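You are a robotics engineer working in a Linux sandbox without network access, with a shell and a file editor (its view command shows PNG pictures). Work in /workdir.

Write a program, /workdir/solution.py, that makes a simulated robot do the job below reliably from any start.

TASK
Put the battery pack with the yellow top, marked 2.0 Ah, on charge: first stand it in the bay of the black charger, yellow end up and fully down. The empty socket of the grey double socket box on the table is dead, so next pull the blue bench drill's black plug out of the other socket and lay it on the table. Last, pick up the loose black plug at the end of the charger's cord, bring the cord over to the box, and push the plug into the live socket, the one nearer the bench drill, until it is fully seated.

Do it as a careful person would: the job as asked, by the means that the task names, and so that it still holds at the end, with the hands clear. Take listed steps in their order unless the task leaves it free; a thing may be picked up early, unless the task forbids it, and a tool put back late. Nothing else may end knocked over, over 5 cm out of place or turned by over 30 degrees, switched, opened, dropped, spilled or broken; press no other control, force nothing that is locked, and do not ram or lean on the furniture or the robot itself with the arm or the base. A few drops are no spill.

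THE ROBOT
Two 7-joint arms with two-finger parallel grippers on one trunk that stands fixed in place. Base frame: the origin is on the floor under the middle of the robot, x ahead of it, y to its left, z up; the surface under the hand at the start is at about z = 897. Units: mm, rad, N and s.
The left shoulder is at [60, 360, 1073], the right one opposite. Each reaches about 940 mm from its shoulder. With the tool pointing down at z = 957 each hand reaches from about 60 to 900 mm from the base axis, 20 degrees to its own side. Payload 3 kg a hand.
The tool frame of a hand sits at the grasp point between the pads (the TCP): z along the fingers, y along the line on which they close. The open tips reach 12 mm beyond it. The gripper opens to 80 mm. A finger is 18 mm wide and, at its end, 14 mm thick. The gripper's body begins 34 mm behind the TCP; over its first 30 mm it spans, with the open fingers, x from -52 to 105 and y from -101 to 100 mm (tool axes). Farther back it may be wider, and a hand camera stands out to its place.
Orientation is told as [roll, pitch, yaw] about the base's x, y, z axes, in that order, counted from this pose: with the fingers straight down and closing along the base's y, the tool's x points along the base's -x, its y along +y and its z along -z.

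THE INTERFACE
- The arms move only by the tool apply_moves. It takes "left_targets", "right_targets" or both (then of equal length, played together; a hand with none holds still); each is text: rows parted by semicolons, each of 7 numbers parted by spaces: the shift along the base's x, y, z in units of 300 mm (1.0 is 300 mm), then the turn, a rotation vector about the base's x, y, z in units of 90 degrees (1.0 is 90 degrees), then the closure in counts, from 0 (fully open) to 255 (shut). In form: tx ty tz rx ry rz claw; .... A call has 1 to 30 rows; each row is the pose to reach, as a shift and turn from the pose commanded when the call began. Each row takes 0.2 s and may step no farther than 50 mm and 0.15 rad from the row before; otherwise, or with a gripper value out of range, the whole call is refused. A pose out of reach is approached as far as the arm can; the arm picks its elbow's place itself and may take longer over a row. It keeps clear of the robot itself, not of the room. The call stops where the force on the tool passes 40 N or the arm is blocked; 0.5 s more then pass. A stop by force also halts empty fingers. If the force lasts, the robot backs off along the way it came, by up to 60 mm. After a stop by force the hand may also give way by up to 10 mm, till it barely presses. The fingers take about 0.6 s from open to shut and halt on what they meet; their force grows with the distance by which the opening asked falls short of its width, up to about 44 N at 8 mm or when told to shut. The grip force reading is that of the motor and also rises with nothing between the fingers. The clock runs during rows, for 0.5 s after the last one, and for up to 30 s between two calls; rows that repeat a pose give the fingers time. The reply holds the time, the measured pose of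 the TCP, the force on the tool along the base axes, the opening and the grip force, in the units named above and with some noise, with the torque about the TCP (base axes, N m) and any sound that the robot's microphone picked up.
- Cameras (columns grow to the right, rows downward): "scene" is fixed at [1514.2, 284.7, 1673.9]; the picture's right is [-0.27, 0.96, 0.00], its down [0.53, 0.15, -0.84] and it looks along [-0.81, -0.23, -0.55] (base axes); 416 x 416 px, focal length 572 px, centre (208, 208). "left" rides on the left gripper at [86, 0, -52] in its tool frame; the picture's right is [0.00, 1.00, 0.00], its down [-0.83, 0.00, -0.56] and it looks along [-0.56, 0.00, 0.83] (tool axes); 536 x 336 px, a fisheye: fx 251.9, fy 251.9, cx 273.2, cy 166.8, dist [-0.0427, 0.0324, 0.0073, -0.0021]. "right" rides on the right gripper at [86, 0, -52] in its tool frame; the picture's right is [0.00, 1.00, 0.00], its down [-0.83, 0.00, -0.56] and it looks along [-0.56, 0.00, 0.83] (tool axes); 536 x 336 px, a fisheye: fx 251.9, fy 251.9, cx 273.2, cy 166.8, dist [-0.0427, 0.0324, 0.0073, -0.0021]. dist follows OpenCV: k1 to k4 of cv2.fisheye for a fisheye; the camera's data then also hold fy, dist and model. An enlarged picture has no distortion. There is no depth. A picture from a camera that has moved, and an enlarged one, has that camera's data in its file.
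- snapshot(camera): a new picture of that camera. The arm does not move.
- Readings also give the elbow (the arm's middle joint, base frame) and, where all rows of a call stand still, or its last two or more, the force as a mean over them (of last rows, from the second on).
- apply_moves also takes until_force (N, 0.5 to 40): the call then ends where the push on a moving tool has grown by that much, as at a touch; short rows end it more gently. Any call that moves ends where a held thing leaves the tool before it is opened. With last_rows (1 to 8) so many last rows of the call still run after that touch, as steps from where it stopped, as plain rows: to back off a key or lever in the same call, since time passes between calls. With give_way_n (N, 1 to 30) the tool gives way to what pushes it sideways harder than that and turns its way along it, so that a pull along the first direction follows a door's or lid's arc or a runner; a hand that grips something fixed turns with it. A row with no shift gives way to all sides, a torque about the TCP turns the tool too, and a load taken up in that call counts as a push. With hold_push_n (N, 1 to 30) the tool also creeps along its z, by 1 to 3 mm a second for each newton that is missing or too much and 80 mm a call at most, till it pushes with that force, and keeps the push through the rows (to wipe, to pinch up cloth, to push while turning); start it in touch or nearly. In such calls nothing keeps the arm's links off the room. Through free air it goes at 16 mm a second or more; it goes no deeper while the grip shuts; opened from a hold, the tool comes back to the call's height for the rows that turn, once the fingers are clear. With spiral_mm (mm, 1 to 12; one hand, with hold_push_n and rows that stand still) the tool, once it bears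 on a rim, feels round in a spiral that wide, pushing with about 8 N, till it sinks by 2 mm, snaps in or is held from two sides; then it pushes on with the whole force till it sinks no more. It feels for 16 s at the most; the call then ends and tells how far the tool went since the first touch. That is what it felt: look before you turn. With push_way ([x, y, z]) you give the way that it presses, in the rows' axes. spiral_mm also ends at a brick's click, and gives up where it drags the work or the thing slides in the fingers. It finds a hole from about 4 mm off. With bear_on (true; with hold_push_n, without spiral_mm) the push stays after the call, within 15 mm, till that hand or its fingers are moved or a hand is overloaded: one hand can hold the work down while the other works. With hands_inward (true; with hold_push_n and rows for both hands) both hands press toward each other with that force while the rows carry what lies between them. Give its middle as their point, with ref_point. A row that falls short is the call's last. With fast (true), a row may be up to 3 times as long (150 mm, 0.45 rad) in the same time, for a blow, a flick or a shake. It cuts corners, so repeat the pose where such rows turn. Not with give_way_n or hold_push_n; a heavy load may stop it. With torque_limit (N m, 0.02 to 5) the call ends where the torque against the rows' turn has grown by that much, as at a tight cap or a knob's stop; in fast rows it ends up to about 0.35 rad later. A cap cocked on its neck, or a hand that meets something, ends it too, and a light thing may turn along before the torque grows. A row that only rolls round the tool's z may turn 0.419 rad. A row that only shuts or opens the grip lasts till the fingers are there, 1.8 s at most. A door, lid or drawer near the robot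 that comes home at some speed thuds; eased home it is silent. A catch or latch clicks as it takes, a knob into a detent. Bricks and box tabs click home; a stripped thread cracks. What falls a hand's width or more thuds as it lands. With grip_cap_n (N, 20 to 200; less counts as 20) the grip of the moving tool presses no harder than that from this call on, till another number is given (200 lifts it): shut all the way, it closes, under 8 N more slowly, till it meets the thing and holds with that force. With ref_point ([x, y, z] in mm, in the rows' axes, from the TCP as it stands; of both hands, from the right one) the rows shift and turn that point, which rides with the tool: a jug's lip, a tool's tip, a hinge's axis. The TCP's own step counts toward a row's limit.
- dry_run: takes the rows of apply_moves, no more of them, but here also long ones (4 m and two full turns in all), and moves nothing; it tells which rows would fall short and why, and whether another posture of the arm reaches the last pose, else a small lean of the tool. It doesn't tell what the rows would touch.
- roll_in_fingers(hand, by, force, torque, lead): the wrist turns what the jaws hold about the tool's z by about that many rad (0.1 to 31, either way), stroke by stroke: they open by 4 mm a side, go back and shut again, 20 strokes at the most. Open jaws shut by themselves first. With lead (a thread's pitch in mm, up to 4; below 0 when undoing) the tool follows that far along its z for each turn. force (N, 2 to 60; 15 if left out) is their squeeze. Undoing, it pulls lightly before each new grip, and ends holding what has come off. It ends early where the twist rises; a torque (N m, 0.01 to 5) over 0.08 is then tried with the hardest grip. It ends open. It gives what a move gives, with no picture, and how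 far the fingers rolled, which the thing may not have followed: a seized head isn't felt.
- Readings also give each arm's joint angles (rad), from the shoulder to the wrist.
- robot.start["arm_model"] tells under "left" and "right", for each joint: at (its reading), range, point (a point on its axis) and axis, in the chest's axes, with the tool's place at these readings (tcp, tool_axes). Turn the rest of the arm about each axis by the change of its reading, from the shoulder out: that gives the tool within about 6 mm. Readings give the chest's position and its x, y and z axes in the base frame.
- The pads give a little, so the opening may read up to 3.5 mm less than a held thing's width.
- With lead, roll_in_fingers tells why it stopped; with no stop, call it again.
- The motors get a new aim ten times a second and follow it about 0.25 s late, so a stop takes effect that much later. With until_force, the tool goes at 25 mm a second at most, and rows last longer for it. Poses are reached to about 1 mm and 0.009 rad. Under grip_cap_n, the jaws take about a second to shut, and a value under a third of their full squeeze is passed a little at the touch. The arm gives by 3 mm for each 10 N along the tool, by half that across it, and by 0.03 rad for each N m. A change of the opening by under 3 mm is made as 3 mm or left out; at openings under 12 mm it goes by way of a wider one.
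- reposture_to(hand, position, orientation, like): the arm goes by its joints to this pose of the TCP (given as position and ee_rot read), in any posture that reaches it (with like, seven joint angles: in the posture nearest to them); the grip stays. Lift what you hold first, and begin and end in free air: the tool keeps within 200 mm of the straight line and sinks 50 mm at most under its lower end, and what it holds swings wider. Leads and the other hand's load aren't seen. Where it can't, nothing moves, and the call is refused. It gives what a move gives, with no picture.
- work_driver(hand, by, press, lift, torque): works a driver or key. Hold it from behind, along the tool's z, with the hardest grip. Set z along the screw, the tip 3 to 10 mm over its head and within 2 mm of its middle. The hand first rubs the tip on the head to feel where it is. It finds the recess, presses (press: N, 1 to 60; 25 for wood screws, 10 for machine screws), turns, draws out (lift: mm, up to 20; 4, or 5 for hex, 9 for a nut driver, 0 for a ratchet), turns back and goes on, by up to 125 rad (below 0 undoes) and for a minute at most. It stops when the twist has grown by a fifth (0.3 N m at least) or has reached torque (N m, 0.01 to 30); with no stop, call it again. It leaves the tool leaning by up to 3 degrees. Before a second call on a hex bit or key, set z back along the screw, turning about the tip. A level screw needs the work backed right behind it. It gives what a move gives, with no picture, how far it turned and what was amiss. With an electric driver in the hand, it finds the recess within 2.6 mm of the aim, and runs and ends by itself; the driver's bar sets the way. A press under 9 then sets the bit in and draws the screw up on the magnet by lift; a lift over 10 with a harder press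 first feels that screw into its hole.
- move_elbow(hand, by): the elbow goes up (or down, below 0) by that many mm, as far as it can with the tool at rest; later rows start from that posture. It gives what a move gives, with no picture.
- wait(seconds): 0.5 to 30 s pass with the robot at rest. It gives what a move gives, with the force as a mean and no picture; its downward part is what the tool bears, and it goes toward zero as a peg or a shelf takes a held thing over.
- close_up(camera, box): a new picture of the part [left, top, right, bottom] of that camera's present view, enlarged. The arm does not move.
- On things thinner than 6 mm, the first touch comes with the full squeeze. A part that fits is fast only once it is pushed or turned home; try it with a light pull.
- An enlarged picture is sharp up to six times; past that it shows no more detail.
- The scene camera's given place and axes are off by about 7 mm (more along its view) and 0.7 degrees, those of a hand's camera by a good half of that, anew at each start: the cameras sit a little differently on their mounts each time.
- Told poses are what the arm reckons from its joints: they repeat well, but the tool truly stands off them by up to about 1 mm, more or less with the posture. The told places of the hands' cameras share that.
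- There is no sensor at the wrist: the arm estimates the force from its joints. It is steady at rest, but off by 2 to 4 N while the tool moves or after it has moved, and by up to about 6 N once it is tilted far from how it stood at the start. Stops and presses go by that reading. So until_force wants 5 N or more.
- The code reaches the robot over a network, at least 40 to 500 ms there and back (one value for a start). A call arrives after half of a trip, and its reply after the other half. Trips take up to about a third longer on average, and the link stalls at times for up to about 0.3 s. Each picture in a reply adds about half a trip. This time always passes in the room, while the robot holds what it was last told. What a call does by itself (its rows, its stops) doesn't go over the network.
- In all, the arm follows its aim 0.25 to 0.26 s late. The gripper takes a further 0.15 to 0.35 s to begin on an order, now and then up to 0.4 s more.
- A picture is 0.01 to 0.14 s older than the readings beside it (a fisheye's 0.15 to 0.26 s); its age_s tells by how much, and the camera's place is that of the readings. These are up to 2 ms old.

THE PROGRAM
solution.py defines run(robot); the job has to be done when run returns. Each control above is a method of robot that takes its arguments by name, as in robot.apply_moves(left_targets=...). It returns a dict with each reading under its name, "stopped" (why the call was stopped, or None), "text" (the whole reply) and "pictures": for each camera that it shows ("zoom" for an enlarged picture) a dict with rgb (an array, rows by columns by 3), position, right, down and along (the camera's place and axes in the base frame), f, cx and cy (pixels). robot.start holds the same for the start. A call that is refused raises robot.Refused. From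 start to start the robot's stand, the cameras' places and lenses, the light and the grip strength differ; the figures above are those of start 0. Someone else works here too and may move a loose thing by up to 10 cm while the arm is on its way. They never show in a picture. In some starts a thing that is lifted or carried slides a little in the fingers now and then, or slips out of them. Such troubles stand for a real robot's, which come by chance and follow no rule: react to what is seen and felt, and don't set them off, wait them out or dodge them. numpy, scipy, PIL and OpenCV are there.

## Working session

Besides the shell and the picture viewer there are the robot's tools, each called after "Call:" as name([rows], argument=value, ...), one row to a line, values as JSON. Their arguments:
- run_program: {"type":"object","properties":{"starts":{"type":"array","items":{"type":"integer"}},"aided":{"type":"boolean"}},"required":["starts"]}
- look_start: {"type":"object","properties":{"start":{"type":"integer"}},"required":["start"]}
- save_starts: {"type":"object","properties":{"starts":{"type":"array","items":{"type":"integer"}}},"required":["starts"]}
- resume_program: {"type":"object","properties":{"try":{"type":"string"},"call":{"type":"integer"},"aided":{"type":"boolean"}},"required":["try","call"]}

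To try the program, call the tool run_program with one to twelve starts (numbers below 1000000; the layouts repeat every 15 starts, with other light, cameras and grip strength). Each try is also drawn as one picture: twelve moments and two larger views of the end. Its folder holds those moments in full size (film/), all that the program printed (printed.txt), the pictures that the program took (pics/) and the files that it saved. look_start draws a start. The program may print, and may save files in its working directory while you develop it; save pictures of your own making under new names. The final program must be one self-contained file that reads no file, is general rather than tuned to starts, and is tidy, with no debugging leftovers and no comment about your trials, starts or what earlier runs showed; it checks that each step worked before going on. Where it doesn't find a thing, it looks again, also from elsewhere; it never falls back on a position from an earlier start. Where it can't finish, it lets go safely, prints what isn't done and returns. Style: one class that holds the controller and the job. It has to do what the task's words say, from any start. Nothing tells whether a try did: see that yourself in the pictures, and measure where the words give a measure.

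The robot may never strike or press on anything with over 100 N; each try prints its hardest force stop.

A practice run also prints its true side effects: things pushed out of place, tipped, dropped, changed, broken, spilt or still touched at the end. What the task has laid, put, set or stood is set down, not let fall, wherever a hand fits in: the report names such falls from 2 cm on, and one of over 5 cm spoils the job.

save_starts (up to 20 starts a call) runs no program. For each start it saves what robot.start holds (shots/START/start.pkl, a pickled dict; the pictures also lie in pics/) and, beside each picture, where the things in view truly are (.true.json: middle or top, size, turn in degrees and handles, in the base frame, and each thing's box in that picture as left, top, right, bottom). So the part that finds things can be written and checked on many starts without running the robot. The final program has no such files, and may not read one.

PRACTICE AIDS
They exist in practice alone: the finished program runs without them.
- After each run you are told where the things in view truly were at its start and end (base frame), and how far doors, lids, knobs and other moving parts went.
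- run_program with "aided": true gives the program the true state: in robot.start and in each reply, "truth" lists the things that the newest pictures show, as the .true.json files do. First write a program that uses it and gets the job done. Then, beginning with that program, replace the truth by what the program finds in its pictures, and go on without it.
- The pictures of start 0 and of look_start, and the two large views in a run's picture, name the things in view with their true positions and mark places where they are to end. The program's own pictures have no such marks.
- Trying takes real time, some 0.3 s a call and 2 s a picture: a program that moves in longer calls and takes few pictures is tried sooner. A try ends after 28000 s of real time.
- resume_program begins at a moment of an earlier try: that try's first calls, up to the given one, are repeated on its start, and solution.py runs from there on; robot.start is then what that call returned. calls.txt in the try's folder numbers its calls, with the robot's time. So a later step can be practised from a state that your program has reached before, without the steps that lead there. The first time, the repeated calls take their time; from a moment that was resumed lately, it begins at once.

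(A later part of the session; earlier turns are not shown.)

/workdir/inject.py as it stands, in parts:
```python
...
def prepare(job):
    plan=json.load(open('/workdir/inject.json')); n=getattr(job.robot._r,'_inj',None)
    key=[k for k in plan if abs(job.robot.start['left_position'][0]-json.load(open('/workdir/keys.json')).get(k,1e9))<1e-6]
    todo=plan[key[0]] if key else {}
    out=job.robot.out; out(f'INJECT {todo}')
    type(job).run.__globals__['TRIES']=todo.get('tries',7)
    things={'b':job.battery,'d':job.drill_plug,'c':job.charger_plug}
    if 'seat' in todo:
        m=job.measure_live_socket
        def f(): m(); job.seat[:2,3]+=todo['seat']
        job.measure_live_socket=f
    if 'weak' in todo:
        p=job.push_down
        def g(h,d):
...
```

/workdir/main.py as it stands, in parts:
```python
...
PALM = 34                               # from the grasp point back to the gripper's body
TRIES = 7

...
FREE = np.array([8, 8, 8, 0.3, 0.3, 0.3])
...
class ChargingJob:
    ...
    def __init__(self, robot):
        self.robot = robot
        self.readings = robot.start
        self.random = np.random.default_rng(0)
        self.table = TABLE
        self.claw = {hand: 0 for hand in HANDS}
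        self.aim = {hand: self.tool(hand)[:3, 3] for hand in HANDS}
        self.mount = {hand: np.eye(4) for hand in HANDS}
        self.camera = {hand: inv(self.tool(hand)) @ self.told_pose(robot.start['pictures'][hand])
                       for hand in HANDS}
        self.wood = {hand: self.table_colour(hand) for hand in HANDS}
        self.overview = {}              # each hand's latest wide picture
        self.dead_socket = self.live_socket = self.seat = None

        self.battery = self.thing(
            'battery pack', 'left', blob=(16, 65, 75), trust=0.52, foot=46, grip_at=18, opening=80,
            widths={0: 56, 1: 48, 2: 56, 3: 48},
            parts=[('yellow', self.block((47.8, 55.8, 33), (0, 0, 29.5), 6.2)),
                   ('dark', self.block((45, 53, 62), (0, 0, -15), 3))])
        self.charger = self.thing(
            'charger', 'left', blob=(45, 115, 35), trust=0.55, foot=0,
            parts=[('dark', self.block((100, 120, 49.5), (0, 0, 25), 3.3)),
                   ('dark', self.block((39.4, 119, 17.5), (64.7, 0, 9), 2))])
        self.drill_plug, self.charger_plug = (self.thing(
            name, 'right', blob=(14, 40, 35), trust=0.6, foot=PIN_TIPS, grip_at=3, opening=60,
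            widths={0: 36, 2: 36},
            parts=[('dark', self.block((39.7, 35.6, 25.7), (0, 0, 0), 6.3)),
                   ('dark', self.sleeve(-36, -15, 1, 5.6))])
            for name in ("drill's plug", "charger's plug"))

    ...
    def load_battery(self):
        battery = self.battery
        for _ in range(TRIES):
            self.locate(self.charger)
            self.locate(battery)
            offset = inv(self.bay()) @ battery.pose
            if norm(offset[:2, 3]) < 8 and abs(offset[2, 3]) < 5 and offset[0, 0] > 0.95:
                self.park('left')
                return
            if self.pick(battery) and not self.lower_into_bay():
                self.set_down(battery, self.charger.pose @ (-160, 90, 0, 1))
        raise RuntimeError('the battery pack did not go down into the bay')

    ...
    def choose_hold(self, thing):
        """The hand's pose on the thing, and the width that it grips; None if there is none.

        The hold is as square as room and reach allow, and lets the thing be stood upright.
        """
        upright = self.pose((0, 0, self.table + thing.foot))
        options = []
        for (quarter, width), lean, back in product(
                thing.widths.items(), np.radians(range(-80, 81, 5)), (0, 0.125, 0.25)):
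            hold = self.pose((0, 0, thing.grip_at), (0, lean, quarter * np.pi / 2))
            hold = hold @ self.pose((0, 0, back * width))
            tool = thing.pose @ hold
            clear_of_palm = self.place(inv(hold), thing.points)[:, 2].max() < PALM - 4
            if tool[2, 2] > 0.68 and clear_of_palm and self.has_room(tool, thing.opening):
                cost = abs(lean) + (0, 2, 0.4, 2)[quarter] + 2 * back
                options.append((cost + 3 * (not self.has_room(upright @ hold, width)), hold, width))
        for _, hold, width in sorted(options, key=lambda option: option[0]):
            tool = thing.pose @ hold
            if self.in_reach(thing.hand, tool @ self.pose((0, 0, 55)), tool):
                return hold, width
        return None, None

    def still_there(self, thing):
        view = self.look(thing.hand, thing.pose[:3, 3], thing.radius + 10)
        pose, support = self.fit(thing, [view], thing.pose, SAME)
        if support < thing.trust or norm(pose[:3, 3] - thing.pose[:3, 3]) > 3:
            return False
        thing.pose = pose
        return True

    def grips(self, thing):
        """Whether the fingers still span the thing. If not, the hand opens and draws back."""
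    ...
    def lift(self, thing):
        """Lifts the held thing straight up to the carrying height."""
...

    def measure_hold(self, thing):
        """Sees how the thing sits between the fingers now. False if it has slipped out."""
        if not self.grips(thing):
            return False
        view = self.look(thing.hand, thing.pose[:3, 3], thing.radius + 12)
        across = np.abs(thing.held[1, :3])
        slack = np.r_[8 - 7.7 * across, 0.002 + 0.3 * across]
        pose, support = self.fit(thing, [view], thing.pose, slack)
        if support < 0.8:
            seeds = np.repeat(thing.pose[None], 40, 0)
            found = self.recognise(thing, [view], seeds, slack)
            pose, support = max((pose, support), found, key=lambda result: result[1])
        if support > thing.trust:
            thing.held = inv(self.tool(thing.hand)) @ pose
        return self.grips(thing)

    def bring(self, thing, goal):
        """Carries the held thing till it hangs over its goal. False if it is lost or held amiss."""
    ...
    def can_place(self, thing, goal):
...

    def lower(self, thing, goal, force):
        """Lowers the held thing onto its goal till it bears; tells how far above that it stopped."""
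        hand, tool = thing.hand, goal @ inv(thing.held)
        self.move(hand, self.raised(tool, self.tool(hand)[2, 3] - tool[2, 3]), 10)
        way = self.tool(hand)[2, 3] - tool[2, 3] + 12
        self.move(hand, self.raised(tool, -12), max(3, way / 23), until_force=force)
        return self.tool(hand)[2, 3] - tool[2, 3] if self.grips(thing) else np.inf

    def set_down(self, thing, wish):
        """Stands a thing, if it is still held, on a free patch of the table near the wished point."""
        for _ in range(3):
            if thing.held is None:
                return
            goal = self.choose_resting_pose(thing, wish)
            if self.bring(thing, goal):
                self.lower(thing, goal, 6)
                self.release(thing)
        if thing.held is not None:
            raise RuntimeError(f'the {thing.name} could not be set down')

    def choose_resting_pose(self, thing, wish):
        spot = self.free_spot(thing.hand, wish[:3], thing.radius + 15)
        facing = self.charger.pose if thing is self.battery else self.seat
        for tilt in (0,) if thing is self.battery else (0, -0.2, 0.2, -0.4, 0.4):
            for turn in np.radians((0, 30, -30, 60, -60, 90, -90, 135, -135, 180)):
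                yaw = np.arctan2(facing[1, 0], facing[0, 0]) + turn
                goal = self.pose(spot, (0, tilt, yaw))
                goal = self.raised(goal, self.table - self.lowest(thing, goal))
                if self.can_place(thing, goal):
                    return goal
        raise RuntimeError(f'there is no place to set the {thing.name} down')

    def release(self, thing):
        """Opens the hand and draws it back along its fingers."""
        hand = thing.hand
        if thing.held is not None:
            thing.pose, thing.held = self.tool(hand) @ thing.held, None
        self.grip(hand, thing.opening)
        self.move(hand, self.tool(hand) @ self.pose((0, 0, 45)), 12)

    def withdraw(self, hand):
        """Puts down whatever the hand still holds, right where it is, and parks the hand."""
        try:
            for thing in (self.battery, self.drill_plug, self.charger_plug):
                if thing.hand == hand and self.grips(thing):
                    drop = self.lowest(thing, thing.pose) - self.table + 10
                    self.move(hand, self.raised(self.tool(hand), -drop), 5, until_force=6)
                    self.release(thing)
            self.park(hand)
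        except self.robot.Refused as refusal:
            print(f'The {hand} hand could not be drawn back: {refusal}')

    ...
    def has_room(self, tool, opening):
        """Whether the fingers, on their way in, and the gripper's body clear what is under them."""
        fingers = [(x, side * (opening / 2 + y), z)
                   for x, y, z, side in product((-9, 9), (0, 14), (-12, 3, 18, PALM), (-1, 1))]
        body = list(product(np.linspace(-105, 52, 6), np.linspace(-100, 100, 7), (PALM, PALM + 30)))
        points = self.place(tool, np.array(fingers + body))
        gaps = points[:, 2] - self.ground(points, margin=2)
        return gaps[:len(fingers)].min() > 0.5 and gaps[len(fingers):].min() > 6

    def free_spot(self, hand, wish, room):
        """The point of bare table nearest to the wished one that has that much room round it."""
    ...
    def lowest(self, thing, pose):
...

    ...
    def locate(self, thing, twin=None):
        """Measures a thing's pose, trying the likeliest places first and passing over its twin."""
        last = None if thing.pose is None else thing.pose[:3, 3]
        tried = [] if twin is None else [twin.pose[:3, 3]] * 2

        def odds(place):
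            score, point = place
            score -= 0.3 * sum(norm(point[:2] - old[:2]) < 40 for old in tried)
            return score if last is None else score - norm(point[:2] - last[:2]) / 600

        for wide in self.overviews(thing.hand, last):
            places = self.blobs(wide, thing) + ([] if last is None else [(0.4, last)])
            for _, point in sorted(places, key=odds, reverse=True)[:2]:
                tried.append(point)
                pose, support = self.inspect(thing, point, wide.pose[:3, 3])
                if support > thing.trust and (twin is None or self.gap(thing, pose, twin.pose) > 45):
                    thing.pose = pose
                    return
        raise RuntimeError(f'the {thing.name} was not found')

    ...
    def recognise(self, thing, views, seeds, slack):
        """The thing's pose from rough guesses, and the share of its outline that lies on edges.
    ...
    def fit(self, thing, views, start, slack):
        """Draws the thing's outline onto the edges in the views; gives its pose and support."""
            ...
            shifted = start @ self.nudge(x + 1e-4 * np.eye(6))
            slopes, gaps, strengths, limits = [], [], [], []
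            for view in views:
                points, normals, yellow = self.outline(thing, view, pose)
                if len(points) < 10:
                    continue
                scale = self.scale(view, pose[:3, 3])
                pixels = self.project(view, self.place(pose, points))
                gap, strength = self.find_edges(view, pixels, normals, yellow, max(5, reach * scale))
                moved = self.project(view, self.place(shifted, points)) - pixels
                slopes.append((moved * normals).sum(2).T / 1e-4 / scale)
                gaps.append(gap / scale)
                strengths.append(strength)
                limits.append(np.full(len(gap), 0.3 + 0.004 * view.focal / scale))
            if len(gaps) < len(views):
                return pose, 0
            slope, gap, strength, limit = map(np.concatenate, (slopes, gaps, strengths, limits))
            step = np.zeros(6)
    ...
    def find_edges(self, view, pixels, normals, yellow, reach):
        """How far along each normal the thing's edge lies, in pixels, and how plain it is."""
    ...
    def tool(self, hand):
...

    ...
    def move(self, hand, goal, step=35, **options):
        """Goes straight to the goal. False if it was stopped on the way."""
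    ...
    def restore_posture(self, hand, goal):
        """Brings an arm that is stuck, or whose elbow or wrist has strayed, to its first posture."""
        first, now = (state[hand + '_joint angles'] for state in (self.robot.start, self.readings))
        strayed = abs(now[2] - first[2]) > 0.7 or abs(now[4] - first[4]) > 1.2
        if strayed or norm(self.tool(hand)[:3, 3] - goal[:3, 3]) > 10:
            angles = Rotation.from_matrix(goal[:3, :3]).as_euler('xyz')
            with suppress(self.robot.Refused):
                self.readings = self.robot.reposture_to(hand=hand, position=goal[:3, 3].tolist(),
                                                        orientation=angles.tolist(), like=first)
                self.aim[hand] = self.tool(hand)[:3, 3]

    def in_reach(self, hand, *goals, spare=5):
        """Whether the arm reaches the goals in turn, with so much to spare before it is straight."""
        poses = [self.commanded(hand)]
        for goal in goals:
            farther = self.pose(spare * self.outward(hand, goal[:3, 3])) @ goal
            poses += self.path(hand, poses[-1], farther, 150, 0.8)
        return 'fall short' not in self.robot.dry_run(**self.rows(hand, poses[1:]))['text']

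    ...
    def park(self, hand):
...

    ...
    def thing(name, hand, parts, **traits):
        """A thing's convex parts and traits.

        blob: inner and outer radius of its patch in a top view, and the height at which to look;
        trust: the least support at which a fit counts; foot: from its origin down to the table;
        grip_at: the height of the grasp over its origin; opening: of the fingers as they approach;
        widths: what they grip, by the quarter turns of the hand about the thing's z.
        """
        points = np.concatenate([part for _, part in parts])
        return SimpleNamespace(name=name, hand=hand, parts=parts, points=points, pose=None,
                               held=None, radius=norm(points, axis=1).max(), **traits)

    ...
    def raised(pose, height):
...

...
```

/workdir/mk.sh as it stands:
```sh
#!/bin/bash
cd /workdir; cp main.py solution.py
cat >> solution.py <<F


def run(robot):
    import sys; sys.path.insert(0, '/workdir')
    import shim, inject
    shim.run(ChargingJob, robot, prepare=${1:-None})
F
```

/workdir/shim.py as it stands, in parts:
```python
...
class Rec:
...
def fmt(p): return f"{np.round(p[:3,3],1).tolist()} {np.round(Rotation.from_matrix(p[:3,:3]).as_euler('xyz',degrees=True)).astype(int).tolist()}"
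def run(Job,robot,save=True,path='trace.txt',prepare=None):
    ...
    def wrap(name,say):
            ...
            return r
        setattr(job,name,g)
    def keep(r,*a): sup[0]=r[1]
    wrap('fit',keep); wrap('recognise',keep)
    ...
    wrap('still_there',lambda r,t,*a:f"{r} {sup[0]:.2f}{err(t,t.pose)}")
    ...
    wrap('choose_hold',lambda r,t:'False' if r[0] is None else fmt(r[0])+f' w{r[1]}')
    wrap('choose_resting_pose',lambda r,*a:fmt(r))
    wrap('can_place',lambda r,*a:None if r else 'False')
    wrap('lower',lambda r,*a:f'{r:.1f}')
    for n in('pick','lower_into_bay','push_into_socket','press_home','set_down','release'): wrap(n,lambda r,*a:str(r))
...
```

```bash
cd /workdir; python - <<'E'
s=open('main.py').read()
def rep(a,b):
    global s
    assert s.count(a)==1,(a,s.count(a))
    s=s.replace(a,b)
def between(a,b,new):
    global s
    i=s.index(a); k=s.index(b,i); s=s[:i]+new+s[k:]
rep("TRIES = 7","TRIES = 10")
rep("self.charger.pose @ (-160, 90, 0, 1)","self.charger.pose @ (-110, 180, 0, 1)")
rep("if support < thing.trust or norm(pose[:3, 3] - thing.pose[:3, 3]) > 3:","if support < 0.8 * thing.trust or norm(pose[:3, 3] - thing.pose[:3, 3]) > 3:")
between("        slack = np.r_[8 - 7.7","        if support > thing.trust:\n            thing.held",'''        square = np.r_[8 - 7.7 * across, 0.002 + 0.3 * across]
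        pose, support = self.fit(thing, [view], thing.pose, square)
        for slack, handicap in ((square, 0), (square + FREE / 10, 0.1)):
            if support < 0.8:
                found = self.recognise(thing, [view], np.repeat(thing.pose[None], 40, 0), slack)
                if found[1] > support + handicap:
                    pose, support = found
''')
between("    def lower(self","        hand, tool = thing.hand, goal",'''    def lower(self, thing, goal, force):
        """Lowers the held thing onto its goal till it bears; tells how far short it stopped."""
''')
between("    def set_down(","    def release(",'''    def set_down(self, thing, wish):
        """Puts a thing, if it is still held, on a free patch of the table near the wished point."""
        for shift in (0, 40, -40):
            if thing.held is None:
                return
            spot = self.free_spot(thing.hand, wish[:3] + (shift, 0, 0), thing.radius + 15)
            goal = self.choose_resting_pose(thing, spot)
            if goal is not None and self.bring(thing, goal):
                if self.lower(thing, goal, 8) < 10:
                    self.release(thing)
                else:
                    self.lift(thing)
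        self.let_go(thing)

    def choose_resting_pose(self, thing, spot):
        """The first of the thing's ways to rest in which the hand can leave it at the spot."""
        facing = self.charger.pose if thing is self.battery else self.seat
        yaw = np.arctan2(facing[1, 0], facing[0, 0])
        for (tilt, spin), turn in product(thing.rests, np.radians((0, 30, -30, 90, -90, 180))):
            goal = self.pose(spot, (0, tilt, yaw + turn)) @ self.pose(angles=(0, 0, spin))
            goal = self.raised(goal, self.table - self.lowest(thing, goal))
            if self.can_place(thing, goal):
                return goal
        return None

    def let_go(self, thing):
        """Lowers a thing, if it is still held, onto whatever is under it, and releases it."""
        if self.grips(thing):
            drop = self.lowest(thing, thing.pose) - self.table + 10
            self.move(thing.hand, self.raised(self.tool(thing.hand), -drop), 5, until_force=8)
            self.release(thing)

''')
between("                if thing.hand == hand and self.grips(thing):","            self.park(hand)\n        except",'''                if thing.hand == hand:
                    self.let_go(thing)
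''')
rep("""            widths={0: 56, 1: 48, 2: 56, 3: 48},
""","""            widths={0: 56, 1: 48, 2: 56, 3: 48},
            rests=[(0, 0)] + [(np.pi / 2, quarter * np.pi / 2) for quarter in range(4)],
""")
rep("widths={0: 36, 2: 36},","widths={0: 36, 2: 36}, rests=[(tilt, 0) for tilt in (0, -0.2, 0.2, -0.4, 0.4)],")
rep("by the quarter turns of the hand about the thing's z.","by the quarter turns of the hand about the thing's z;\n        rests: ways to leave it on the table, as a tilt about y after a spin about z.")
rep("if tool[2, 2] > 0.68 and clear_of_palm and","if clear_of_palm and")
rep('''        """Whether the fingers, on their way in, and the gripper's body clear what is under them."""
''','''        """Whether the fingers, on their way in, the gripper and the arm clear what lies below."""
        if tool[2, 2] < np.cos(STEEPEST_LEAN):
            return False
''')
rep("TRIES = 10","STEEPEST_LEAN = 0.9                     # beyond it the forearm comes down to the table\nTRIES = 10")
rep("""                if support > thing.trust and (twin is None or self.gap(thing, pose, twin.pose) > 45):
""","""                is_twin = twin is not None and self.gap(thing, pose, twin.pose) < 45
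                if support > thing.trust and not is_twin:
""")
rep("""                gap, strength = self.find_edges(view, pixels, normals, yellow, max(5, reach * scale))
""","""                span = max(5, reach * scale)
                gap, strength = self.find_edges(view, pixels, normals, yellow, span)
""")
rep("Brings an arm that is stuck, or whose elbow or wrist has strayed, to its first posture.","Brings an arm that is stuck, or whose joints have strayed, to its first posture.")
rep("Whether the arm reaches the goals in turn, with so much to spare before it is straight.","Whether the arm reaches the goals in turn, with so much of its length to spare.")
open('main.py','w').write(s)
s=open('shim.py').read()
s=s.replace("wrap('choose_resting_pose',lambda r,*a:fmt(r))","wrap('choose_resting_pose',lambda r,*a:'False' if r is None else fmt(r))").replace("    wrap('can_place',lambda r,*a:None if r else 'False')\n","")
open('shim.py','w').write(s)
E
sed -i "s/todo.get('tries',7)/todo.get('tries',10)/" inject.py
cat > inject.json <<'E'
{"24":{"drop_b":[[0.7]]},
 "21":{"drop_b":[[0.1,0,50,0]]},
 "25":{"drop_b":[[0.85]]},
 "22":{"drop_b":[[0.5]]},
 "20":{"drop_b":[[0.75]]},
 "18":{"drop_b":[[0.9]]}}
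E
./mk.sh inject.prepare; awk 'length>100{print FILENAME": "FNR}' main.py
```

```text
(no output)
```

Call:
run_program(starts=[18,20,21,22,24,25], aided=true)

```text
start 18: the program ran to its end; ended at 560 s after 352 calls; force stops 0; side effects: none; picture: runs/019_start18/film.png
truly, at the start (base frame, mm): battery pack middle [510.0, 270.0, 943.0], turned 90.0 degrees; charger bay top [680.0, 170.0, 918.0], turned 90.0 degrees; drill plug middle [800.0, -140.0, 955.0], turned -90.0 degrees; charger plug middle [533.0, -69.0, 919.0], turned 91.0 degrees; socket middle [800.0, -140.0, 940.0], turned 90.0 degrees; battery charger middle [697.0, 170.0, 922.0], turned 90.0 degrees; charger cord middle [536.0, 12.0, 905.0]; drill cord middle [770.0, -244.0, 966.0]; wooden mallet middle [690.0, -430.0, 927.0], turned -180.0 degrees
truly, at the end (base frame, mm): battery pack middle [680.0, 168.0, 963.0], turned 90.0 degrees; charger bay top [680.0, 170.0, 918.0], turned 90.0 degrees; drill plug middle [695.0, -203.0, 918.0], turned -83.0 degrees; charger plug middle [800.0, -140.0, 955.0], turned -90.0 degrees; socket middle [800.0, -140.0, 940.0], turned 90.0 degrees; wooden mallet middle [690.0, -430.0, 927.0], turned -180.0 degrees; drill cord middle [721.0, -291.0, 969.0]; safety goggles middle [550.0, 650.0, 934.0], turned 90.0 degrees; battery charger middle [697.0, 170.0, 922.0], turned 90.0 degrees
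/workdir/shim.py:41: UserWarning: Gimbal lock detected. Setting third angle to zero since it is not possible to uniquely determine all angles.
  r=m(*a,**k); t=say(r,*a)
Done: the battery pack is on charge.

start 20: the program ran to its end; ended at 447 s after 308 calls; force stops 0; side effects: none; picture: runs/019_start20/film.png
truly, at the start (base frame, mm): battery pack middle [460.0, 320.0, 943.0], turned 90.0 degrees; charger bay top [630.0, 220.0, 918.0], turned 90.0 degrees; drill plug middle [750.0, -90.0, 955.0], turned -90.0 degrees; charger plug middle [483.0, -19.0, 919.0], turned 91.0 degrees; socket middle [750.0, -90.0, 940.0], turned 90.0 degrees; drill cord middle [720.0, -194.0, 966.0]; battery charger middle [647.0, 220.0, 922.0], turned 90.0 degrees; wooden mallet middle [640.0, -380.0, 927.0], turned -180.0 degrees; charger cord middle [486.0, 62.0, 905.0]
truly, at the end (base frame, mm): battery pack middle [633.0, 220.0, 963.0], turned 90.0 degrees; charger bay top [630.0, 220.0, 918.0], turned 90.0 degrees; drill plug middle [648.0, -148.0, 918.0], turned -83.0 degrees; charger plug middle [750.0, -90.0, 955.0], turned -90.0 degrees; socket middle [750.0, -90.0, 940.0], turned 90.0 degrees; wooden mallet middle [640.0, -380.0, 927.0], turned -180.0 degrees; drill cord middle [672.0, -238.0, 969.0]; battery charger middle [647.0, 220.0, 922.0], turned 90.0 degrees; charger cord middle [528.0, 54.0, 916.0]; safety goggles middle [500.0, 700.0, 934.0], turned 90.0 degrees
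Done: the battery pack is on charge.

start 21: the program ran to its end; ended at 700 s after 401 calls; force stops 0; side effects: none; picture: runs/019_start21/film.png
truly, at the start (base frame, mm): battery pack middle [510.0, 270.0, 943.0], turned 90.0 degrees; charger bay top [680.0, 170.0, 918.0], turned 90.0 degrees; drill plug middle [800.0, -140.0, 955.0], turned -90.0 degrees; charger plug middle [533.0, -69.0, 919.0], turned 91.0 degrees; socket middle [800.0, -140.0, 940.0], turned 90.0 degrees; drill cord middle [770.0, -245.0, 966.0]; wooden mallet middle [690.0, -430.0, 927.0], turned 180.0 degrees; battery charger middle [697.0, 170.0, 922.0], turned 90.0 degrees; charger cord middle [536.0, 12.0, 905.0]
truly, at the end (base frame, mm): battery pack middle [682.0, 170.0, 963.0], turned 90.0 degrees; charger bay top [680.0, 170.0, 918.0], turned 90.0 degrees; drill plug middle [696.0, -199.0, 918.0], turned -103.0 degrees; charger plug middle [800.0, -140.0, 955.0], turned -90.0 degrees; socket middle [800.0, -140.0, 940.0], turned 90.0 degrees; wooden mallet middle [690.0, -430.0, 927.0], turned 180.0 degrees; drill cord middle [712.0, -261.0, 971.0]; safety goggles middle [550.0, 650.0, 934.0], turned 90.0 degrees; battery charger middle [697.0, 170.0, 922.0], turned 90.0 degrees
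/workdir/shim.py:41: UserWarning: Gimbal lock detected. Setting third angle to zero since it is not possible to uniquely determine all angles.
  r=m(*a,**k); t=say(r,*a)
Done: the battery pack is on charge.

start 22: the program ran to its end; ended at 499 s after 356 calls; force stops 0; side effects: none; picture: runs/019_start22/film.png
truly, at the start (base frame, mm): battery pack middle [460.0, 270.0, 943.0], turned 90.0 degrees; charger bay top [630.0, 170.0, 918.0], turned 90.0 degrees; drill plug middle [750.0, -140.0, 955.0], turned -90.0 degrees; charger plug middle [483.0, -69.0, 919.0], turned 91.0 degrees; socket middle [750.0, -140.0, 940.0], turned 90.0 degrees; drill cord middle [720.0, -244.0, 966.0]; wooden mallet middle [640.0, -430.0, 927.0], turned -180.0 degrees; battery charger middle [647.0, 170.0, 922.0], turned 90.0 degrees; charger cord middle [486.0, 12.0, 905.0]; wood oil beaker middle [900.0, 290.0, 967.0], turned 99.0 degrees; brush pot middle [890.0, 430.0, 952.0], turned 114.0 degrees
truly, at the end (base frame, mm): battery pack middle [631.0, 170.0, 963.0], turned 90.0 degrees; charger bay top [630.0, 170.0, 918.0], turned 90.0 degrees; drill plug middle [647.0, -199.0, 918.0], turned -85.0 degrees; charger plug middle [750.0, -140.0, 955.0], turned -90.0 degrees; socket middle [750.0, -140.0, 940.0], turned 90.0 degrees; wooden mallet middle [640.0, -430.0, 927.0], turned -180.0 degrees; drill cord middle [671.0, -286.0, 969.0]; battery charger middle [647.0, 170.0, 922.0], turned 90.0 degrees; safety goggles middle [500.0, 650.0, 934.0], turned 90.0 degrees
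/workdir/shim.py:41: UserWarning: Gimbal lock detected. Setting third angle to zero since it is not possible to uniquely determine all angles.
  r=m(*a,**k); t=say(r,*a)
Done: the battery pack is on charge.

start 24: the program ran to its end; ended at 639 s after 498 calls; force stops 0; side effects: none; picture: runs/019_start24/film.png
truly, at the start (base frame, mm): battery pack middle [510.0, 270.0, 943.0], turned 90.0 degrees; charger bay top [680.0, 170.0, 918.0], turned 90.0 degrees; drill plug middle [800.0, -140.0, 955.0], turned -90.0 degrees; charger plug middle [533.0, -69.0, 919.0], turned 91.0 degrees; socket middle [800.0, -140.0, 940.0], turned 90.0 degrees; battery charger middle [697.0, 170.0, 922.0], turned 90.0 degrees; charger cord middle [536.0, 12.0, 905.0]; drill cord middle [770.0, -244.0, 966.0]; wooden mallet middle [690.0, -430.0, 927.0], turned -180.0 degrees
truly, at the end (base frame, mm): battery pack middle [683.0, 170.0, 963.0], turned 90.0 degrees; charger bay top [680.0, 170.0, 918.0], turned 90.0 degrees; drill plug middle [705.0, -196.0, 918.0], turned -87.0 degrees; charger plug middle [800.0, -139.0, 955.0], turned -90.0 degrees; socket middle [800.0, -140.0, 940.0], turned 90.0 degrees; wooden mallet middle [690.0, -430.0, 927.0], turned -180.0 degrees; drill cord middle [724.0, -281.0, 968.0]; safety goggles middle [550.0, 650.0, 934.0], turned 90.0 degrees; battery charger middle [697.0, 170.0, 922.0], turned 90.0 degrees
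/workdir/shim.py:41: UserWarning: Gimbal lock detected. Setting third angle to zero since it is not possible to uniquely determine all angles.
  r=m(*a,**k); t=say(r,*a)
Done: the battery pack is on charge.

start 25: the program ran to its end; ended at 479 s after 282 calls; force stops 0; side effects: none; picture: runs/019_start25/film.png
truly, at the start (base frame, mm): battery pack middle [460.0, 270.0, 943.0], turned 90.0 degrees; charger bay top [630.0, 170.0, 918.0], turned 90.0 degrees; drill plug middle [750.0, -140.0, 955.0], turned -90.0 degrees; charger plug middle [483.0, -69.0, 919.0], turned 91.0 degrees; socket middle [750.0, -140.0, 940.0], turned 90.0 degrees; drill cord middle [720.0, -245.0, 966.0]; wooden mallet middle [640.0, -430.0, 927.0], turned 180.0 degrees; battery charger middle [647.0, 170.0, 922.0], turned 90.0 degrees; charger cord middle [486.0, 12.0, 905.0]
truly, at the end (base frame, mm): battery pack middle [629.0, 171.0, 963.0], turned 89.0 degrees; charger bay top [630.0, 170.0, 918.0], turned 90.0 degrees; drill plug middle [640.0, -203.0, 918.0], turned -100.0 degrees; charger plug middle [750.0, -140.0, 955.0], turned -90.0 degrees; socket middle [750.0, -140.0, 940.0], turned 90.0 degrees; wooden mallet middle [640.0, -430.0, 927.0], turned 180.0 degrees; drill cord middle [660.0, -267.0, 971.0]; battery charger middle [647.0, 170.0, 922.0], turned 90.0 degrees; safety goggles middle [500.0, 650.0, 934.0], turned 90.0 degrees
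Done: the battery pack is on charge.
```

```bash
cd /workdir; cp main.py main_v2.py; F='inspect bat|choose|lower |blocked|limit|left the|still_there False|hold False'; for s in 21 24; do echo == $s; sed -n '/INJECTED/,/drill/p' runs/019_start$s/trace.txt | grep -E "$F" | cut -c1-125 | uniq -f2 ; done; grep -h "blocked\|limit" runs/019*/trace.txt | cut -c1-120
```

```text
== 21
 111  191.6 measure_hold False 0.88 
 135  224.5 inspect battery pack 0.76 [551.4, 260.7, 920.8] [56, 89, 55] ERR [-1.6, 0.7, -0.2] tilt 89 yaw 89.0
 136  224.5 choose_hold [0.0, 0.0, 18.0] [0, -80, 0] w56
 145  246.1 choose_resting_pose [634.9, 362.5, 920.9] [0, 90, 0]
 150  258.8 lower -0.2
 177  299.1 inspect battery pack 0.78 [632.5, 362.3, 920.6] [37, 90, 38] ERR [-2.5, 0.3, -0.4] tilt 89 yaw 90.0
 180  299.1 choose_hold [-5.4, 0.0, 22.5] [0, -50, 0] w56
 189  323.5 choose_resting_pose [547.7, 287.3, 943.0] [0, 0, 0]
 194  337.8 lower -0.6
 221  378.8 inspect battery pack 0.91 [546.9, 287.5, 943.5] [0, 0, 1] ERR [-0.1, 0.5, 0.5] tilt 0 yaw 91.0
 222  378.8 choose_hold [0.0, 0.0, 18.0] [0, 0, 0] w56
 236  411.8 lower -0.7
 263  451.4 inspect battery pack 0.77 [681.0, 171.3, 963.7] [2, 3, 1] ERR [-1.0, 1.3, 0.7] tilt 1 yaw 90.0
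== 24
 113  142.7 measure_hold False 0.70 
 137  165.7 inspect battery pack 0.43 [708.3, 152.7, 918.5] [66, -20, -102] ERR [137.3, -42.3, -8.5] tilt 89 yaw 90.0
 146  177.2 inspect battery pack 0.89 [569.9, 195.3, 927.2] [-90, 75, 90] ERR [-1.1, 0.3, 0.2] tilt 89 yaw 90.0
 159  177.2 choose_hold [0.0, 0.0, 18.0] [0, 75, 180] w56
 169  195.8 choose_resting_pose [634.9, 346.0, 919.8] [-30, 90, 0]
 174  208.7 lower 1.9
 201  241.3 inspect battery pack 0.66 [633.1, 343.8, 920.5] [-24, -89, -126] ERR [-1.9, -1.2, -0.5] tilt 89 yaw -60.0
 202  241.3 choose_hold [4.5, -0.0, 23.4] [0, -40, 180] w56
 205  251.6 still_there False 0.41 ERR [-1.9, -1.2, -0.5] tilt 89 yaw -60.0
 231  281.0 inspect battery pack 0.64 [632.8, 343.8, 920.8] [-50, -89, -100] ERR [-2.2, -1.2, -0.2] tilt 89 yaw -60.0
 232  281.0 choose_hold [4.5, -0.0, 23.4] [0, -40, 180] w56
 237  295.2 still_there False 0.49 ERR [-1.8, -0.8, -2.9] tilt 89 yaw -60.0
 263  324.5 inspect battery pack 0.65 [633.0, 343.7, 920.4] [-21, -89, -128] ERR [-2.0, -1.3, -0.6] tilt 89 yaw -60.0
 264  324.5 choose_hold [4.5, -0.0, 23.4] [0, -40, 180] w56
 276  343.1 choose_resting_pose [553.6, 417.8, 941.9] [0, 0, 90]
 282  358.6 lower 0.8
 309  390.6 inspect battery pack 0.73 [554.6, 417.6, 943.4] [0, 0, 89] ERR [-0.4, -0.4, 0.4] tilt 0 yaw 179.0
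 310  390.6 choose_hold [0.0, 0.0, 18.0] [0, 0, 0] w56
 320  406.4    . left [620.0, 287.9, 1033.0] op 42.0 the held thing left the tool; the commanded p | None
 322  412.9 measure_hold False 0.75 
 346  437.1 inspect battery pack 0.86 [587.6, 320.7, 943.4] [0, 0, 44] ERR [-0.4, -0.3, 0.4] tilt 0 yaw 134.0
 347  437.1 choose_hold [0.0, 0.0, 18.0] [0, 0, 0] w56
 361  462.9 lower -0.7
 388  491.3 inspect battery pack 0.73 [680.1, 171.1, 964.0] [1, 5, 0] ERR [-2.9, 1.1, 1.0] tilt 1 yaw 90.0
```

```bash
cd /workdir; ./mk.sh
```

```text
(no output)
```

Call:
run_program(starts=[101,202,303,404,505,606,707,808,909,1010,1111,1212], aided=true)

```text
start 101: the program ran to its end; ended at 293 s after 210 calls; force stops 0; side effects: none; picture: runs/020_start101/film.png
truly, at the start (base frame, mm): battery pack middle [460.0, 320.0, 943.0], turned 90.0 degrees; charger bay top [630.0, 220.0, 918.0], turned 90.0 degrees; drill plug middle [750.0, -90.0, 955.0], turned -90.0 degrees; charger plug middle [483.0, -19.0, 919.0], turned 91.0 degrees; socket middle [750.0, -90.0, 940.0], turned 90.0 degrees; drill cord middle [720.0, -195.0, 966.0]; battery charger middle [647.0, 220.0, 922.0], turned 90.0 degrees; wooden mallet middle [640.0, -380.0, 927.0], turned 180.0 degrees; charger cord middle [486.0, 62.0, 905.0]
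truly, at the end (base frame, mm): battery pack middle [632.0, 220.0, 963.0], turned 90.0 degrees; charger bay top [630.0, 220.0, 918.0], turned 90.0 degrees; drill plug middle [647.0, -148.0, 918.0], turned -85.0 degrees; charger plug middle [750.0, -90.0, 955.0], turned -90.0 degrees; socket middle [750.0, -90.0, 940.0], turned 90.0 degrees; wooden mallet middle [640.0, -380.0, 927.0], turned 180.0 degrees; drill cord middle [671.0, -236.0, 969.0]; battery charger middle [647.0, 220.0, 922.0], turned 90.0 degrees; charger cord middle [528.0, 55.0, 916.0]; safety goggles middle [500.0, 700.0, 934.0], turned 90.0 degrees
Done: the battery pack is on charge.

start 202: the program ran to its end; ended at 344 s after 237 calls; force stops 0; side effects: none; picture: runs/020_start202/film.png
truly, at the start (base frame, mm): battery pack middle [460.0, 270.0, 943.0], turned 90.0 degrees; charger bay top [630.0, 170.0, 918.0], turned 90.0 degrees; drill plug middle [750.0, -140.0, 955.0], turned -90.0 degrees; charger plug middle [483.0, -69.0, 919.0], turned 91.0 degrees; socket middle [750.0, -140.0, 940.0], turned 90.0 degrees; drill cord middle [720.0, -245.0, 966.0]; battery charger middle [647.0, 170.0, 922.0], turned 90.0 degrees; charger cord middle [486.0, 12.0, 905.0]; wooden mallet middle [640.0, -430.0, 927.0], turned 180.0 degrees; wood oil beaker middle [900.0, 290.0, 967.0], turned 99.0 degrees; brush pot middle [890.0, 430.0, 952.0], turned 114.0 degrees; safety goggles middle [500.0, 650.0, 934.0], turned 90.0 degrees
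truly, at the end (base frame, mm): battery pack middle [634.0, 169.0, 963.0], turned 90.0 degrees; charger bay top [630.0, 170.0, 918.0], turned 90.0 degrees; drill plug middle [647.0, -199.0, 918.0], turned -83.0 degrees; charger plug middle [750.0, -140.0, 955.0], turned -90.0 degrees; socket middle [750.0, -140.0, 940.0], turned 90.0 degrees; wooden mallet middle [640.0, -430.0, 927.0], turned 180.0 degrees; drill cord middle [672.0, -289.0, 969.0]; battery charger middle [647.0, 170.0, 922.0], turned 90.0 degrees; safety goggles middle [500.0, 650.0, 934.0], turned 90.0 degrees
Done: the battery pack is on charge.

start 303: the program ran to its end; ended at 310 s after 243 calls; force stops 0; side effects: none; picture: runs/020_start303/film.png
truly, at the start (base frame, mm): battery pack middle [510.0, 270.0, 943.0], turned 90.0 degrees; charger bay top [680.0, 170.0, 918.0], turned 90.0 degrees; drill plug middle [800.0, -140.0, 955.0], turned -90.0 degrees; charger plug middle [533.0, -69.0, 919.0], turned 91.0 degrees; socket middle [800.0, -140.0, 940.0], turned 90.0 degrees; drill cord middle [770.0, -245.0, 966.0]; battery charger middle [697.0, 170.0, 922.0], turned 90.0 degrees; charger cord middle [536.0, 12.0, 905.0]; wooden mallet middle [690.0, -430.0, 927.0], turned 180.0 degrees; wood oil beaker middle [950.0, 290.0, 967.0], turned 99.0 degrees; brush pot middle [940.0, 430.0, 952.0], turned 114.0 degrees
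truly, at the end (base frame, mm): battery pack middle [681.0, 171.0, 963.0], turned 90.0 degrees; charger bay top [680.0, 170.0, 918.0], turned 90.0 degrees; drill plug middle [699.0, -198.0, 918.0], turned -86.0 degrees; charger plug middle [800.0, -140.0, 955.0], turned -90.0 degrees; socket middle [800.0, -140.0, 940.0], turned 90.0 degrees; wooden mallet middle [690.0, -430.0, 927.0], turned 180.0 degrees; drill cord middle [721.0, -284.0, 969.0]; safety goggles middle [550.0, 650.0, 934.0], turned 90.0 degrees; battery charger middle [697.0, 170.0, 922.0], turned 90.0 degrees
Done: the battery pack is on charge.

start 404: the program ran to its end; ended at 307 s after 210 calls; force stops 0; side effects: none; picture: runs/020_start404/film.png
truly, at the start (base frame, mm): battery pack middle [460.0, 320.0, 943.0], turned 90.0 degrees; charger bay top [630.0, 220.0, 918.0], turned 90.0 degrees; drill plug middle [750.0, -90.0, 955.0], turned -90.0 degrees; charger plug middle [483.0, -19.0, 919.0], turned 91.0 degrees; socket middle [750.0, -90.0, 940.0], turned 90.0 degrees; drill cord middle [720.0, -194.0, 966.0]; battery charger middle [647.0, 220.0, 922.0], turned 90.0 degrees; wooden mallet middle [640.0, -380.0, 927.0], turned -180.0 degrees; charger cord middle [486.0, 62.0, 905.0]; wood oil beaker middle [900.0, 340.0, 967.0], turned 99.0 degrees
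truly, at the end (base frame, mm): battery pack middle [631.0, 220.0, 963.0], turned 90.0 degrees; charger bay top [630.0, 220.0, 918.0], turned 90.0 degrees; drill plug middle [642.0, -155.0, 918.0], turned -88.0 degrees; charger plug middle [750.0, -90.0, 955.0], turned -90.0 degrees; socket middle [750.0, -90.0, 940.0], turned 90.0 degrees; wooden mallet middle [640.0, -380.0, 927.0], turned -180.0 degrees; drill cord middle [667.0, -235.0, 969.0]; battery charger middle [647.0, 220.0, 922.0], turned 90.0 degrees; charger cord middle [528.0, 54.0, 916.0]; safety goggles middle [500.0, 700.0, 934.0], turned 90.0 degrees
Done: the battery pack is on charge.

start 505: the program ran to its end; ended at 625 s after 386 calls; force stops 0; side effects: none; picture: runs/020_start505/film.png
truly, at the start (base frame, mm): battery pack middle [460.0, 270.0, 943.0], turned 90.0 degrees; charger bay top [630.0, 170.0, 918.0], turned 90.0 degrees; drill plug middle [750.0, -140.0, 955.0], turned -90.0 degrees; charger plug middle [483.0, -69.0, 919.0], turned 91.0 degrees; socket middle [750.0, -140.0, 940.0], turned 90.0 degrees; battery charger middle [647.0, 170.0, 922.0], turned 90.0 degrees; drill cord middle [720.0, -244.0, 966.0]; charger cord middle [486.0, 12.0, 905.0]; wooden mallet middle [640.0, -430.0, 927.0], turned -180.0 degrees
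truly, at the end (base frame, mm): battery pack middle [631.0, 170.0, 963.0], turned 90.0 degrees; charger bay top [630.0, 170.0, 918.0], turned 90.0 degrees; drill plug middle [649.0, -196.0, 918.0], turned -87.0 degrees; charger plug middle [750.0, -140.0, 955.0], turned -90.0 degrees; socket middle [750.0, -140.0, 940.0], turned 90.0 degrees; wooden mallet middle [640.0, -430.0, 927.0], turned -180.0 degrees; drill cord middle [670.0, -281.0, 969.0]; battery charger middle [647.0, 170.0, 922.0], turned 90.0 degrees; safety goggles middle [500.0, 650.0, 934.0], turned 90.0 degrees
/workdir/shim.py:41: UserWarning: Gimbal lock detected. Setting third angle to zero since it is not possible to uniquely determine all angles.
  r=m(*a,**k); t=say(r,*a)
Done: the battery pack is on charge.

start 606: the program ran to its end; ended at 386 s after 269 calls; force stops 0; side effects: none; picture: runs/020_start606/film.png
truly, at the start (base frame, mm): battery pack middle [510.0, 270.0, 943.0], turned 90.0 degrees; charger bay top [680.0, 170.0, 918.0], turned 90.0 degrees; drill plug middle [800.0, -140.0, 955.0], turned -90.0 degrees; charger plug middle [533.0, -69.0, 919.0], turned 91.0 degrees; socket middle [800.0, -140.0, 940.0], turned 90.0 degrees; battery charger middle [697.0, 170.0, 922.0], turned 90.0 degrees; drill cord middle [770.0, -245.0, 966.0]; charger cord middle [536.0, 12.0, 905.0]; wooden mallet middle [690.0, -430.0, 927.0], turned 180.0 degrees; wood oil beaker middle [950.0, 290.0, 967.0], turned 99.0 degrees
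truly, at the end (base frame, mm): battery pack middle [682.0, 170.0, 963.0], turned 90.0 degrees; charger bay top [680.0, 170.0, 918.0], turned 90.0 degrees; drill plug middle [705.0, -197.0, 918.0], turned -96.0 degrees; charger plug middle [800.0, -140.0, 955.0], turned -90.0 degrees; socket middle [800.0, -140.0, 940.0], turned 90.0 degrees; wooden mallet middle [690.0, -430.0, 927.0], turned 180.0 degrees; drill cord middle [719.0, -268.0, 969.0]; safety goggles middle [550.0, 650.0, 934.0], turned 90.0 degrees; battery charger middle [697.0, 170.0, 922.0], turned 90.0 degrees
Done: the battery pack is on charge.

start 707: the program ran to its end; ended at 381 s after 211 calls; force stops 0; side effects: none; picture: runs/020_start707/film.png
truly, at the start (base frame, mm): battery pack middle [460.0, 320.0, 943.0], turned 90.0 degrees; charger bay top [630.0, 220.0, 918.0], turned 90.0 degrees; drill plug middle [750.0, -90.0, 955.0], turned -90.0 degrees; charger plug middle [483.0, -19.0, 919.0], turned 91.0 degrees; socket middle [750.0, -90.0, 940.0], turned 90.0 degrees; drill cord middle [720.0, -194.0, 966.0]; battery charger middle [647.0, 220.0, 922.0], turned 90.0 degrees; wooden mallet middle [640.0, -380.0, 927.0], turned -180.0 degrees; charger cord middle [486.0, 62.0, 905.0]; wood oil beaker middle [900.0, 340.0, 967.0], turned 99.0 degrees
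truly, at the end (base frame, mm): battery pack middle [630.0, 220.0, 963.0], turned 90.0 degrees; charger bay top [630.0, 220.0, 918.0], turned 90.0 degrees; drill plug middle [647.0, -149.0, 918.0], turned -83.0 degrees; charger plug middle [750.0, -90.0, 955.0], turned -90.0 degrees; socket middle [750.0, -90.0, 940.0], turned 90.0 degrees; wooden mallet middle [640.0, -380.0, 927.0], turned -180.0 degrees; drill cord middle [672.0, -239.0, 969.0]; battery charger middle [647.0, 220.0, 922.0], turned 90.0 degrees; charger cord middle [528.0, 54.0, 916.0]; safety goggles middle [500.0, 700.0, 934.0], turned 90.0 degrees
Done: the battery pack is on charge.

start 808: the program ran to its end; ended at 283 s after 208 calls; force stops 0; side effects: none; picture: runs/020_start808/film.png
truly, at the start (base frame, mm): battery pack middle [460.0, 320.0, 943.0], turned 90.0 degrees; charger bay top [630.0, 220.0, 918.0], turned 90.0 degrees; drill plug middle [750.0, -90.0, 955.0], turned -90.0 degrees; charger plug middle [483.0, -19.0, 919.0], turned 91.0 degrees; socket middle [750.0, -90.0, 940.0], turned 90.0 degrees; battery charger middle [647.0, 220.0, 922.0], turned 90.0 degrees; drill cord middle [720.0, -195.0, 966.0]; charger cord middle [486.0, 62.0, 905.0]; wooden mallet middle [640.0, -380.0, 927.0], turned 180.0 degrees; wood oil beaker middle [900.0, 340.0, 967.0], turned 99.0 degrees
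truly, at the end (base frame, mm): battery pack middle [631.0, 220.0, 963.0], turned 90.0 degrees; charger bay top [630.0, 220.0, 918.0], turned 90.0 degrees; drill plug middle [646.0, -150.0, 918.0], turned -83.0 degrees; charger plug middle [750.0, -90.0, 955.0], turned -90.0 degrees; socket middle [750.0, -90.0, 940.0], turned 90.0 degrees; wooden mallet middle [640.0, -380.0, 927.0], turned 180.0 degrees; drill cord middle [671.0, -239.0, 969.0]; battery charger middle [647.0, 220.0, 922.0], turned 90.0 degrees; charger cord middle [528.0, 54.0, 916.0]; safety goggles middle [500.0, 700.0, 934.0], turned 90.0 degrees
Done: the battery pack is on charge.

start 909: the program ran to its end; ended at 423 s after 248 calls; force stops 0; side effects: none; picture: runs/020_start909/film.png
truly, at the start (base frame, mm): battery pack middle [510.0, 270.0, 943.0], turned 90.0 degrees; charger bay top [680.0, 170.0, 918.0], turned 90.0 degrees; drill plug middle [800.0, -140.0, 955.0], turned -90.0 degrees; charger plug middle [533.0, -69.0, 919.0], turned 91.0 degrees; socket middle [800.0, -140.0, 940.0], turned 90.0 degrees; drill cord middle [770.0, -245.0, 966.0]; wooden mallet middle [690.0, -430.0, 927.0], turned 180.0 degrees; charger cord middle [536.0, 12.0, 905.0]; battery charger middle [697.0, 170.0, 922.0], turned 90.0 degrees
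truly, at the end (base frame, mm): battery pack middle [680.0, 171.0, 963.0], turned 90.0 degrees; charger bay top [680.0, 170.0, 918.0], turned 90.0 degrees; drill plug middle [698.0, -200.0, 918.0], turned -85.0 degrees; charger plug middle [800.0, -140.0, 955.0], turned -90.0 degrees; socket middle [800.0, -140.0, 940.0], turned 90.0 degrees; wooden mallet middle [690.0, -430.0, 927.0], turned 180.0 degrees; drill cord middle [721.0, -287.0, 969.0]; battery charger middle [697.0, 170.0, 922.0], turned 90.0 degrees; safety goggles middle [550.0, 650.0, 934.0], turned 90.0 degrees
Done: the battery pack is on charge.

start 1010: the program ran to its end; ended at 395 s after 254 calls; force stops 0; side effects: none; picture: runs/020_start1010/film.png
truly, at the start (base frame, mm): battery pack middle [460.0, 320.0, 943.0], turned 90.0 degrees; charger bay top [630.0, 220.0, 918.0], turned 90.0 degrees; drill plug middle [750.0, -90.0, 955.0], turned -90.0 degrees; charger plug middle [483.0, -19.0, 919.0], turned 91.0 degrees; socket middle [750.0, -90.0, 940.0], turned 90.0 degrees; drill cord middle [720.0, -194.0, 966.0]; battery charger middle [647.0, 220.0, 922.0], turned 90.0 degrees; wooden mallet middle [640.0, -380.0, 927.0], turned -180.0 degrees; charger cord middle [486.0, 62.0, 905.0]; wood oil beaker middle [900.0, 340.0, 967.0], turned 99.0 degrees; brush pot middle [890.0, 480.0, 952.0], turned 114.0 degrees
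truly, at the end (base frame, mm): battery pack middle [631.0, 220.0, 963.0], turned 90.0 degrees; charger bay top [630.0, 220.0, 918.0], turned 90.0 degrees; drill plug middle [648.0, -150.0, 918.0], turned -85.0 degrees; charger plug middle [750.0, -90.0, 955.0], turned -90.0 degrees; socket middle [750.0, -90.0, 940.0], turned 90.0 degrees; wooden mallet middle [640.0, -380.0, 927.0], turned -180.0 degrees; drill cord middle [672.0, -237.0, 969.0]; battery charger middle [647.0, 220.0, 922.0], turned 90.0 degrees; charger cord middle [529.0, 54.0, 916.0]; safety goggles middle [500.0, 700.0, 934.0], turned 90.0 degrees
Done: the battery pack is on charge.

start 1111: the program ran to its end; ended at 326 s after 210 calls; force stops 0; side effects: none; picture: runs/020_start1111/film.png
truly, at the start (base frame, mm): battery pack middle [460.0, 270.0, 943.0], turned 90.0 degrees; charger bay top [630.0, 170.0, 918.0], turned 90.0 degrees; drill plug middle [750.0, -140.0, 955.0], turned -90.0 degrees; charger plug middle [483.0, -69.0, 919.0], turned 91.0 degrees; socket middle [750.0, -140.0, 940.0], turned 90.0 degrees; drill cord middle [720.0, -244.0, 966.0]; battery charger middle [647.0, 170.0, 922.0], turned 90.0 degrees; charger cord middle [486.0, 12.0, 905.0]; wooden mallet middle [640.0, -430.0, 927.0], turned -180.0 degrees
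truly, at the end (base frame, mm): battery pack middle [630.0, 171.0, 963.0], turned 90.0 degrees; charger bay top [630.0, 170.0, 918.0], turned 90.0 degrees; drill plug middle [645.0, -199.0, 918.0], turned -83.0 degrees; charger plug middle [750.0, -140.0, 955.0], turned -90.0 degrees; socket middle [750.0, -140.0, 940.0], turned 90.0 degrees; wooden mallet middle [640.0, -430.0, 927.0], turned -180.0 degrees; drill cord middle [671.0, -288.0, 969.0]; battery charger middle [647.0, 170.0, 922.0], turned 90.0 degrees; safety goggles middle [500.0, 650.0, 934.0], turned 90.0 degrees
Done: the battery pack is on charge.

start 1212: the program ran to its end; ended at 323 s after 211 calls; force stops 0; side effects: none; picture: runs/020_start1212/film.png
truly, at the start (base frame, mm): battery pack middle [460.0, 270.0, 943.0], turned 90.0 degrees; charger bay top [630.0, 170.0, 918.0], turned 90.0 degrees; drill plug middle [750.0, -140.0, 955.0], turned -90.0 degrees; charger plug middle [483.0, -69.0, 919.0], turned 91.0 degrees; socket middle [750.0, -140.0, 940.0], turned 90.0 degrees; drill cord middle [720.0, -245.0, 966.0]; battery charger middle [647.0, 170.0, 922.0], turned 90.0 degrees; wooden mallet middle [640.0, -430.0, 927.0], turned 180.0 degrees; charger cord middle [486.0, 12.0, 905.0]
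truly, at the end (base frame, mm): battery pack middle [631.0, 170.0, 963.0], turned 89.0 degrees; charger bay top [630.0, 170.0, 918.0], turned 90.0 degrees; drill plug middle [646.0, -200.0, 918.0], turned -85.0 degrees; charger plug middle [750.0, -140.0, 955.0], turned -90.0 degrees; socket middle [750.0, -140.0, 940.0], turned 90.0 degrees; wooden mallet middle [640.0, -430.0, 927.0], turned 180.0 degrees; drill cord middle [670.0, -287.0, 969.0]; battery charger middle [647.0, 170.0, 922.0], turned 90.0 degrees; safety goggles middle [500.0, 650.0, 934.0], turned 90.0 degrees
Done: the battery pack is on charge.
```

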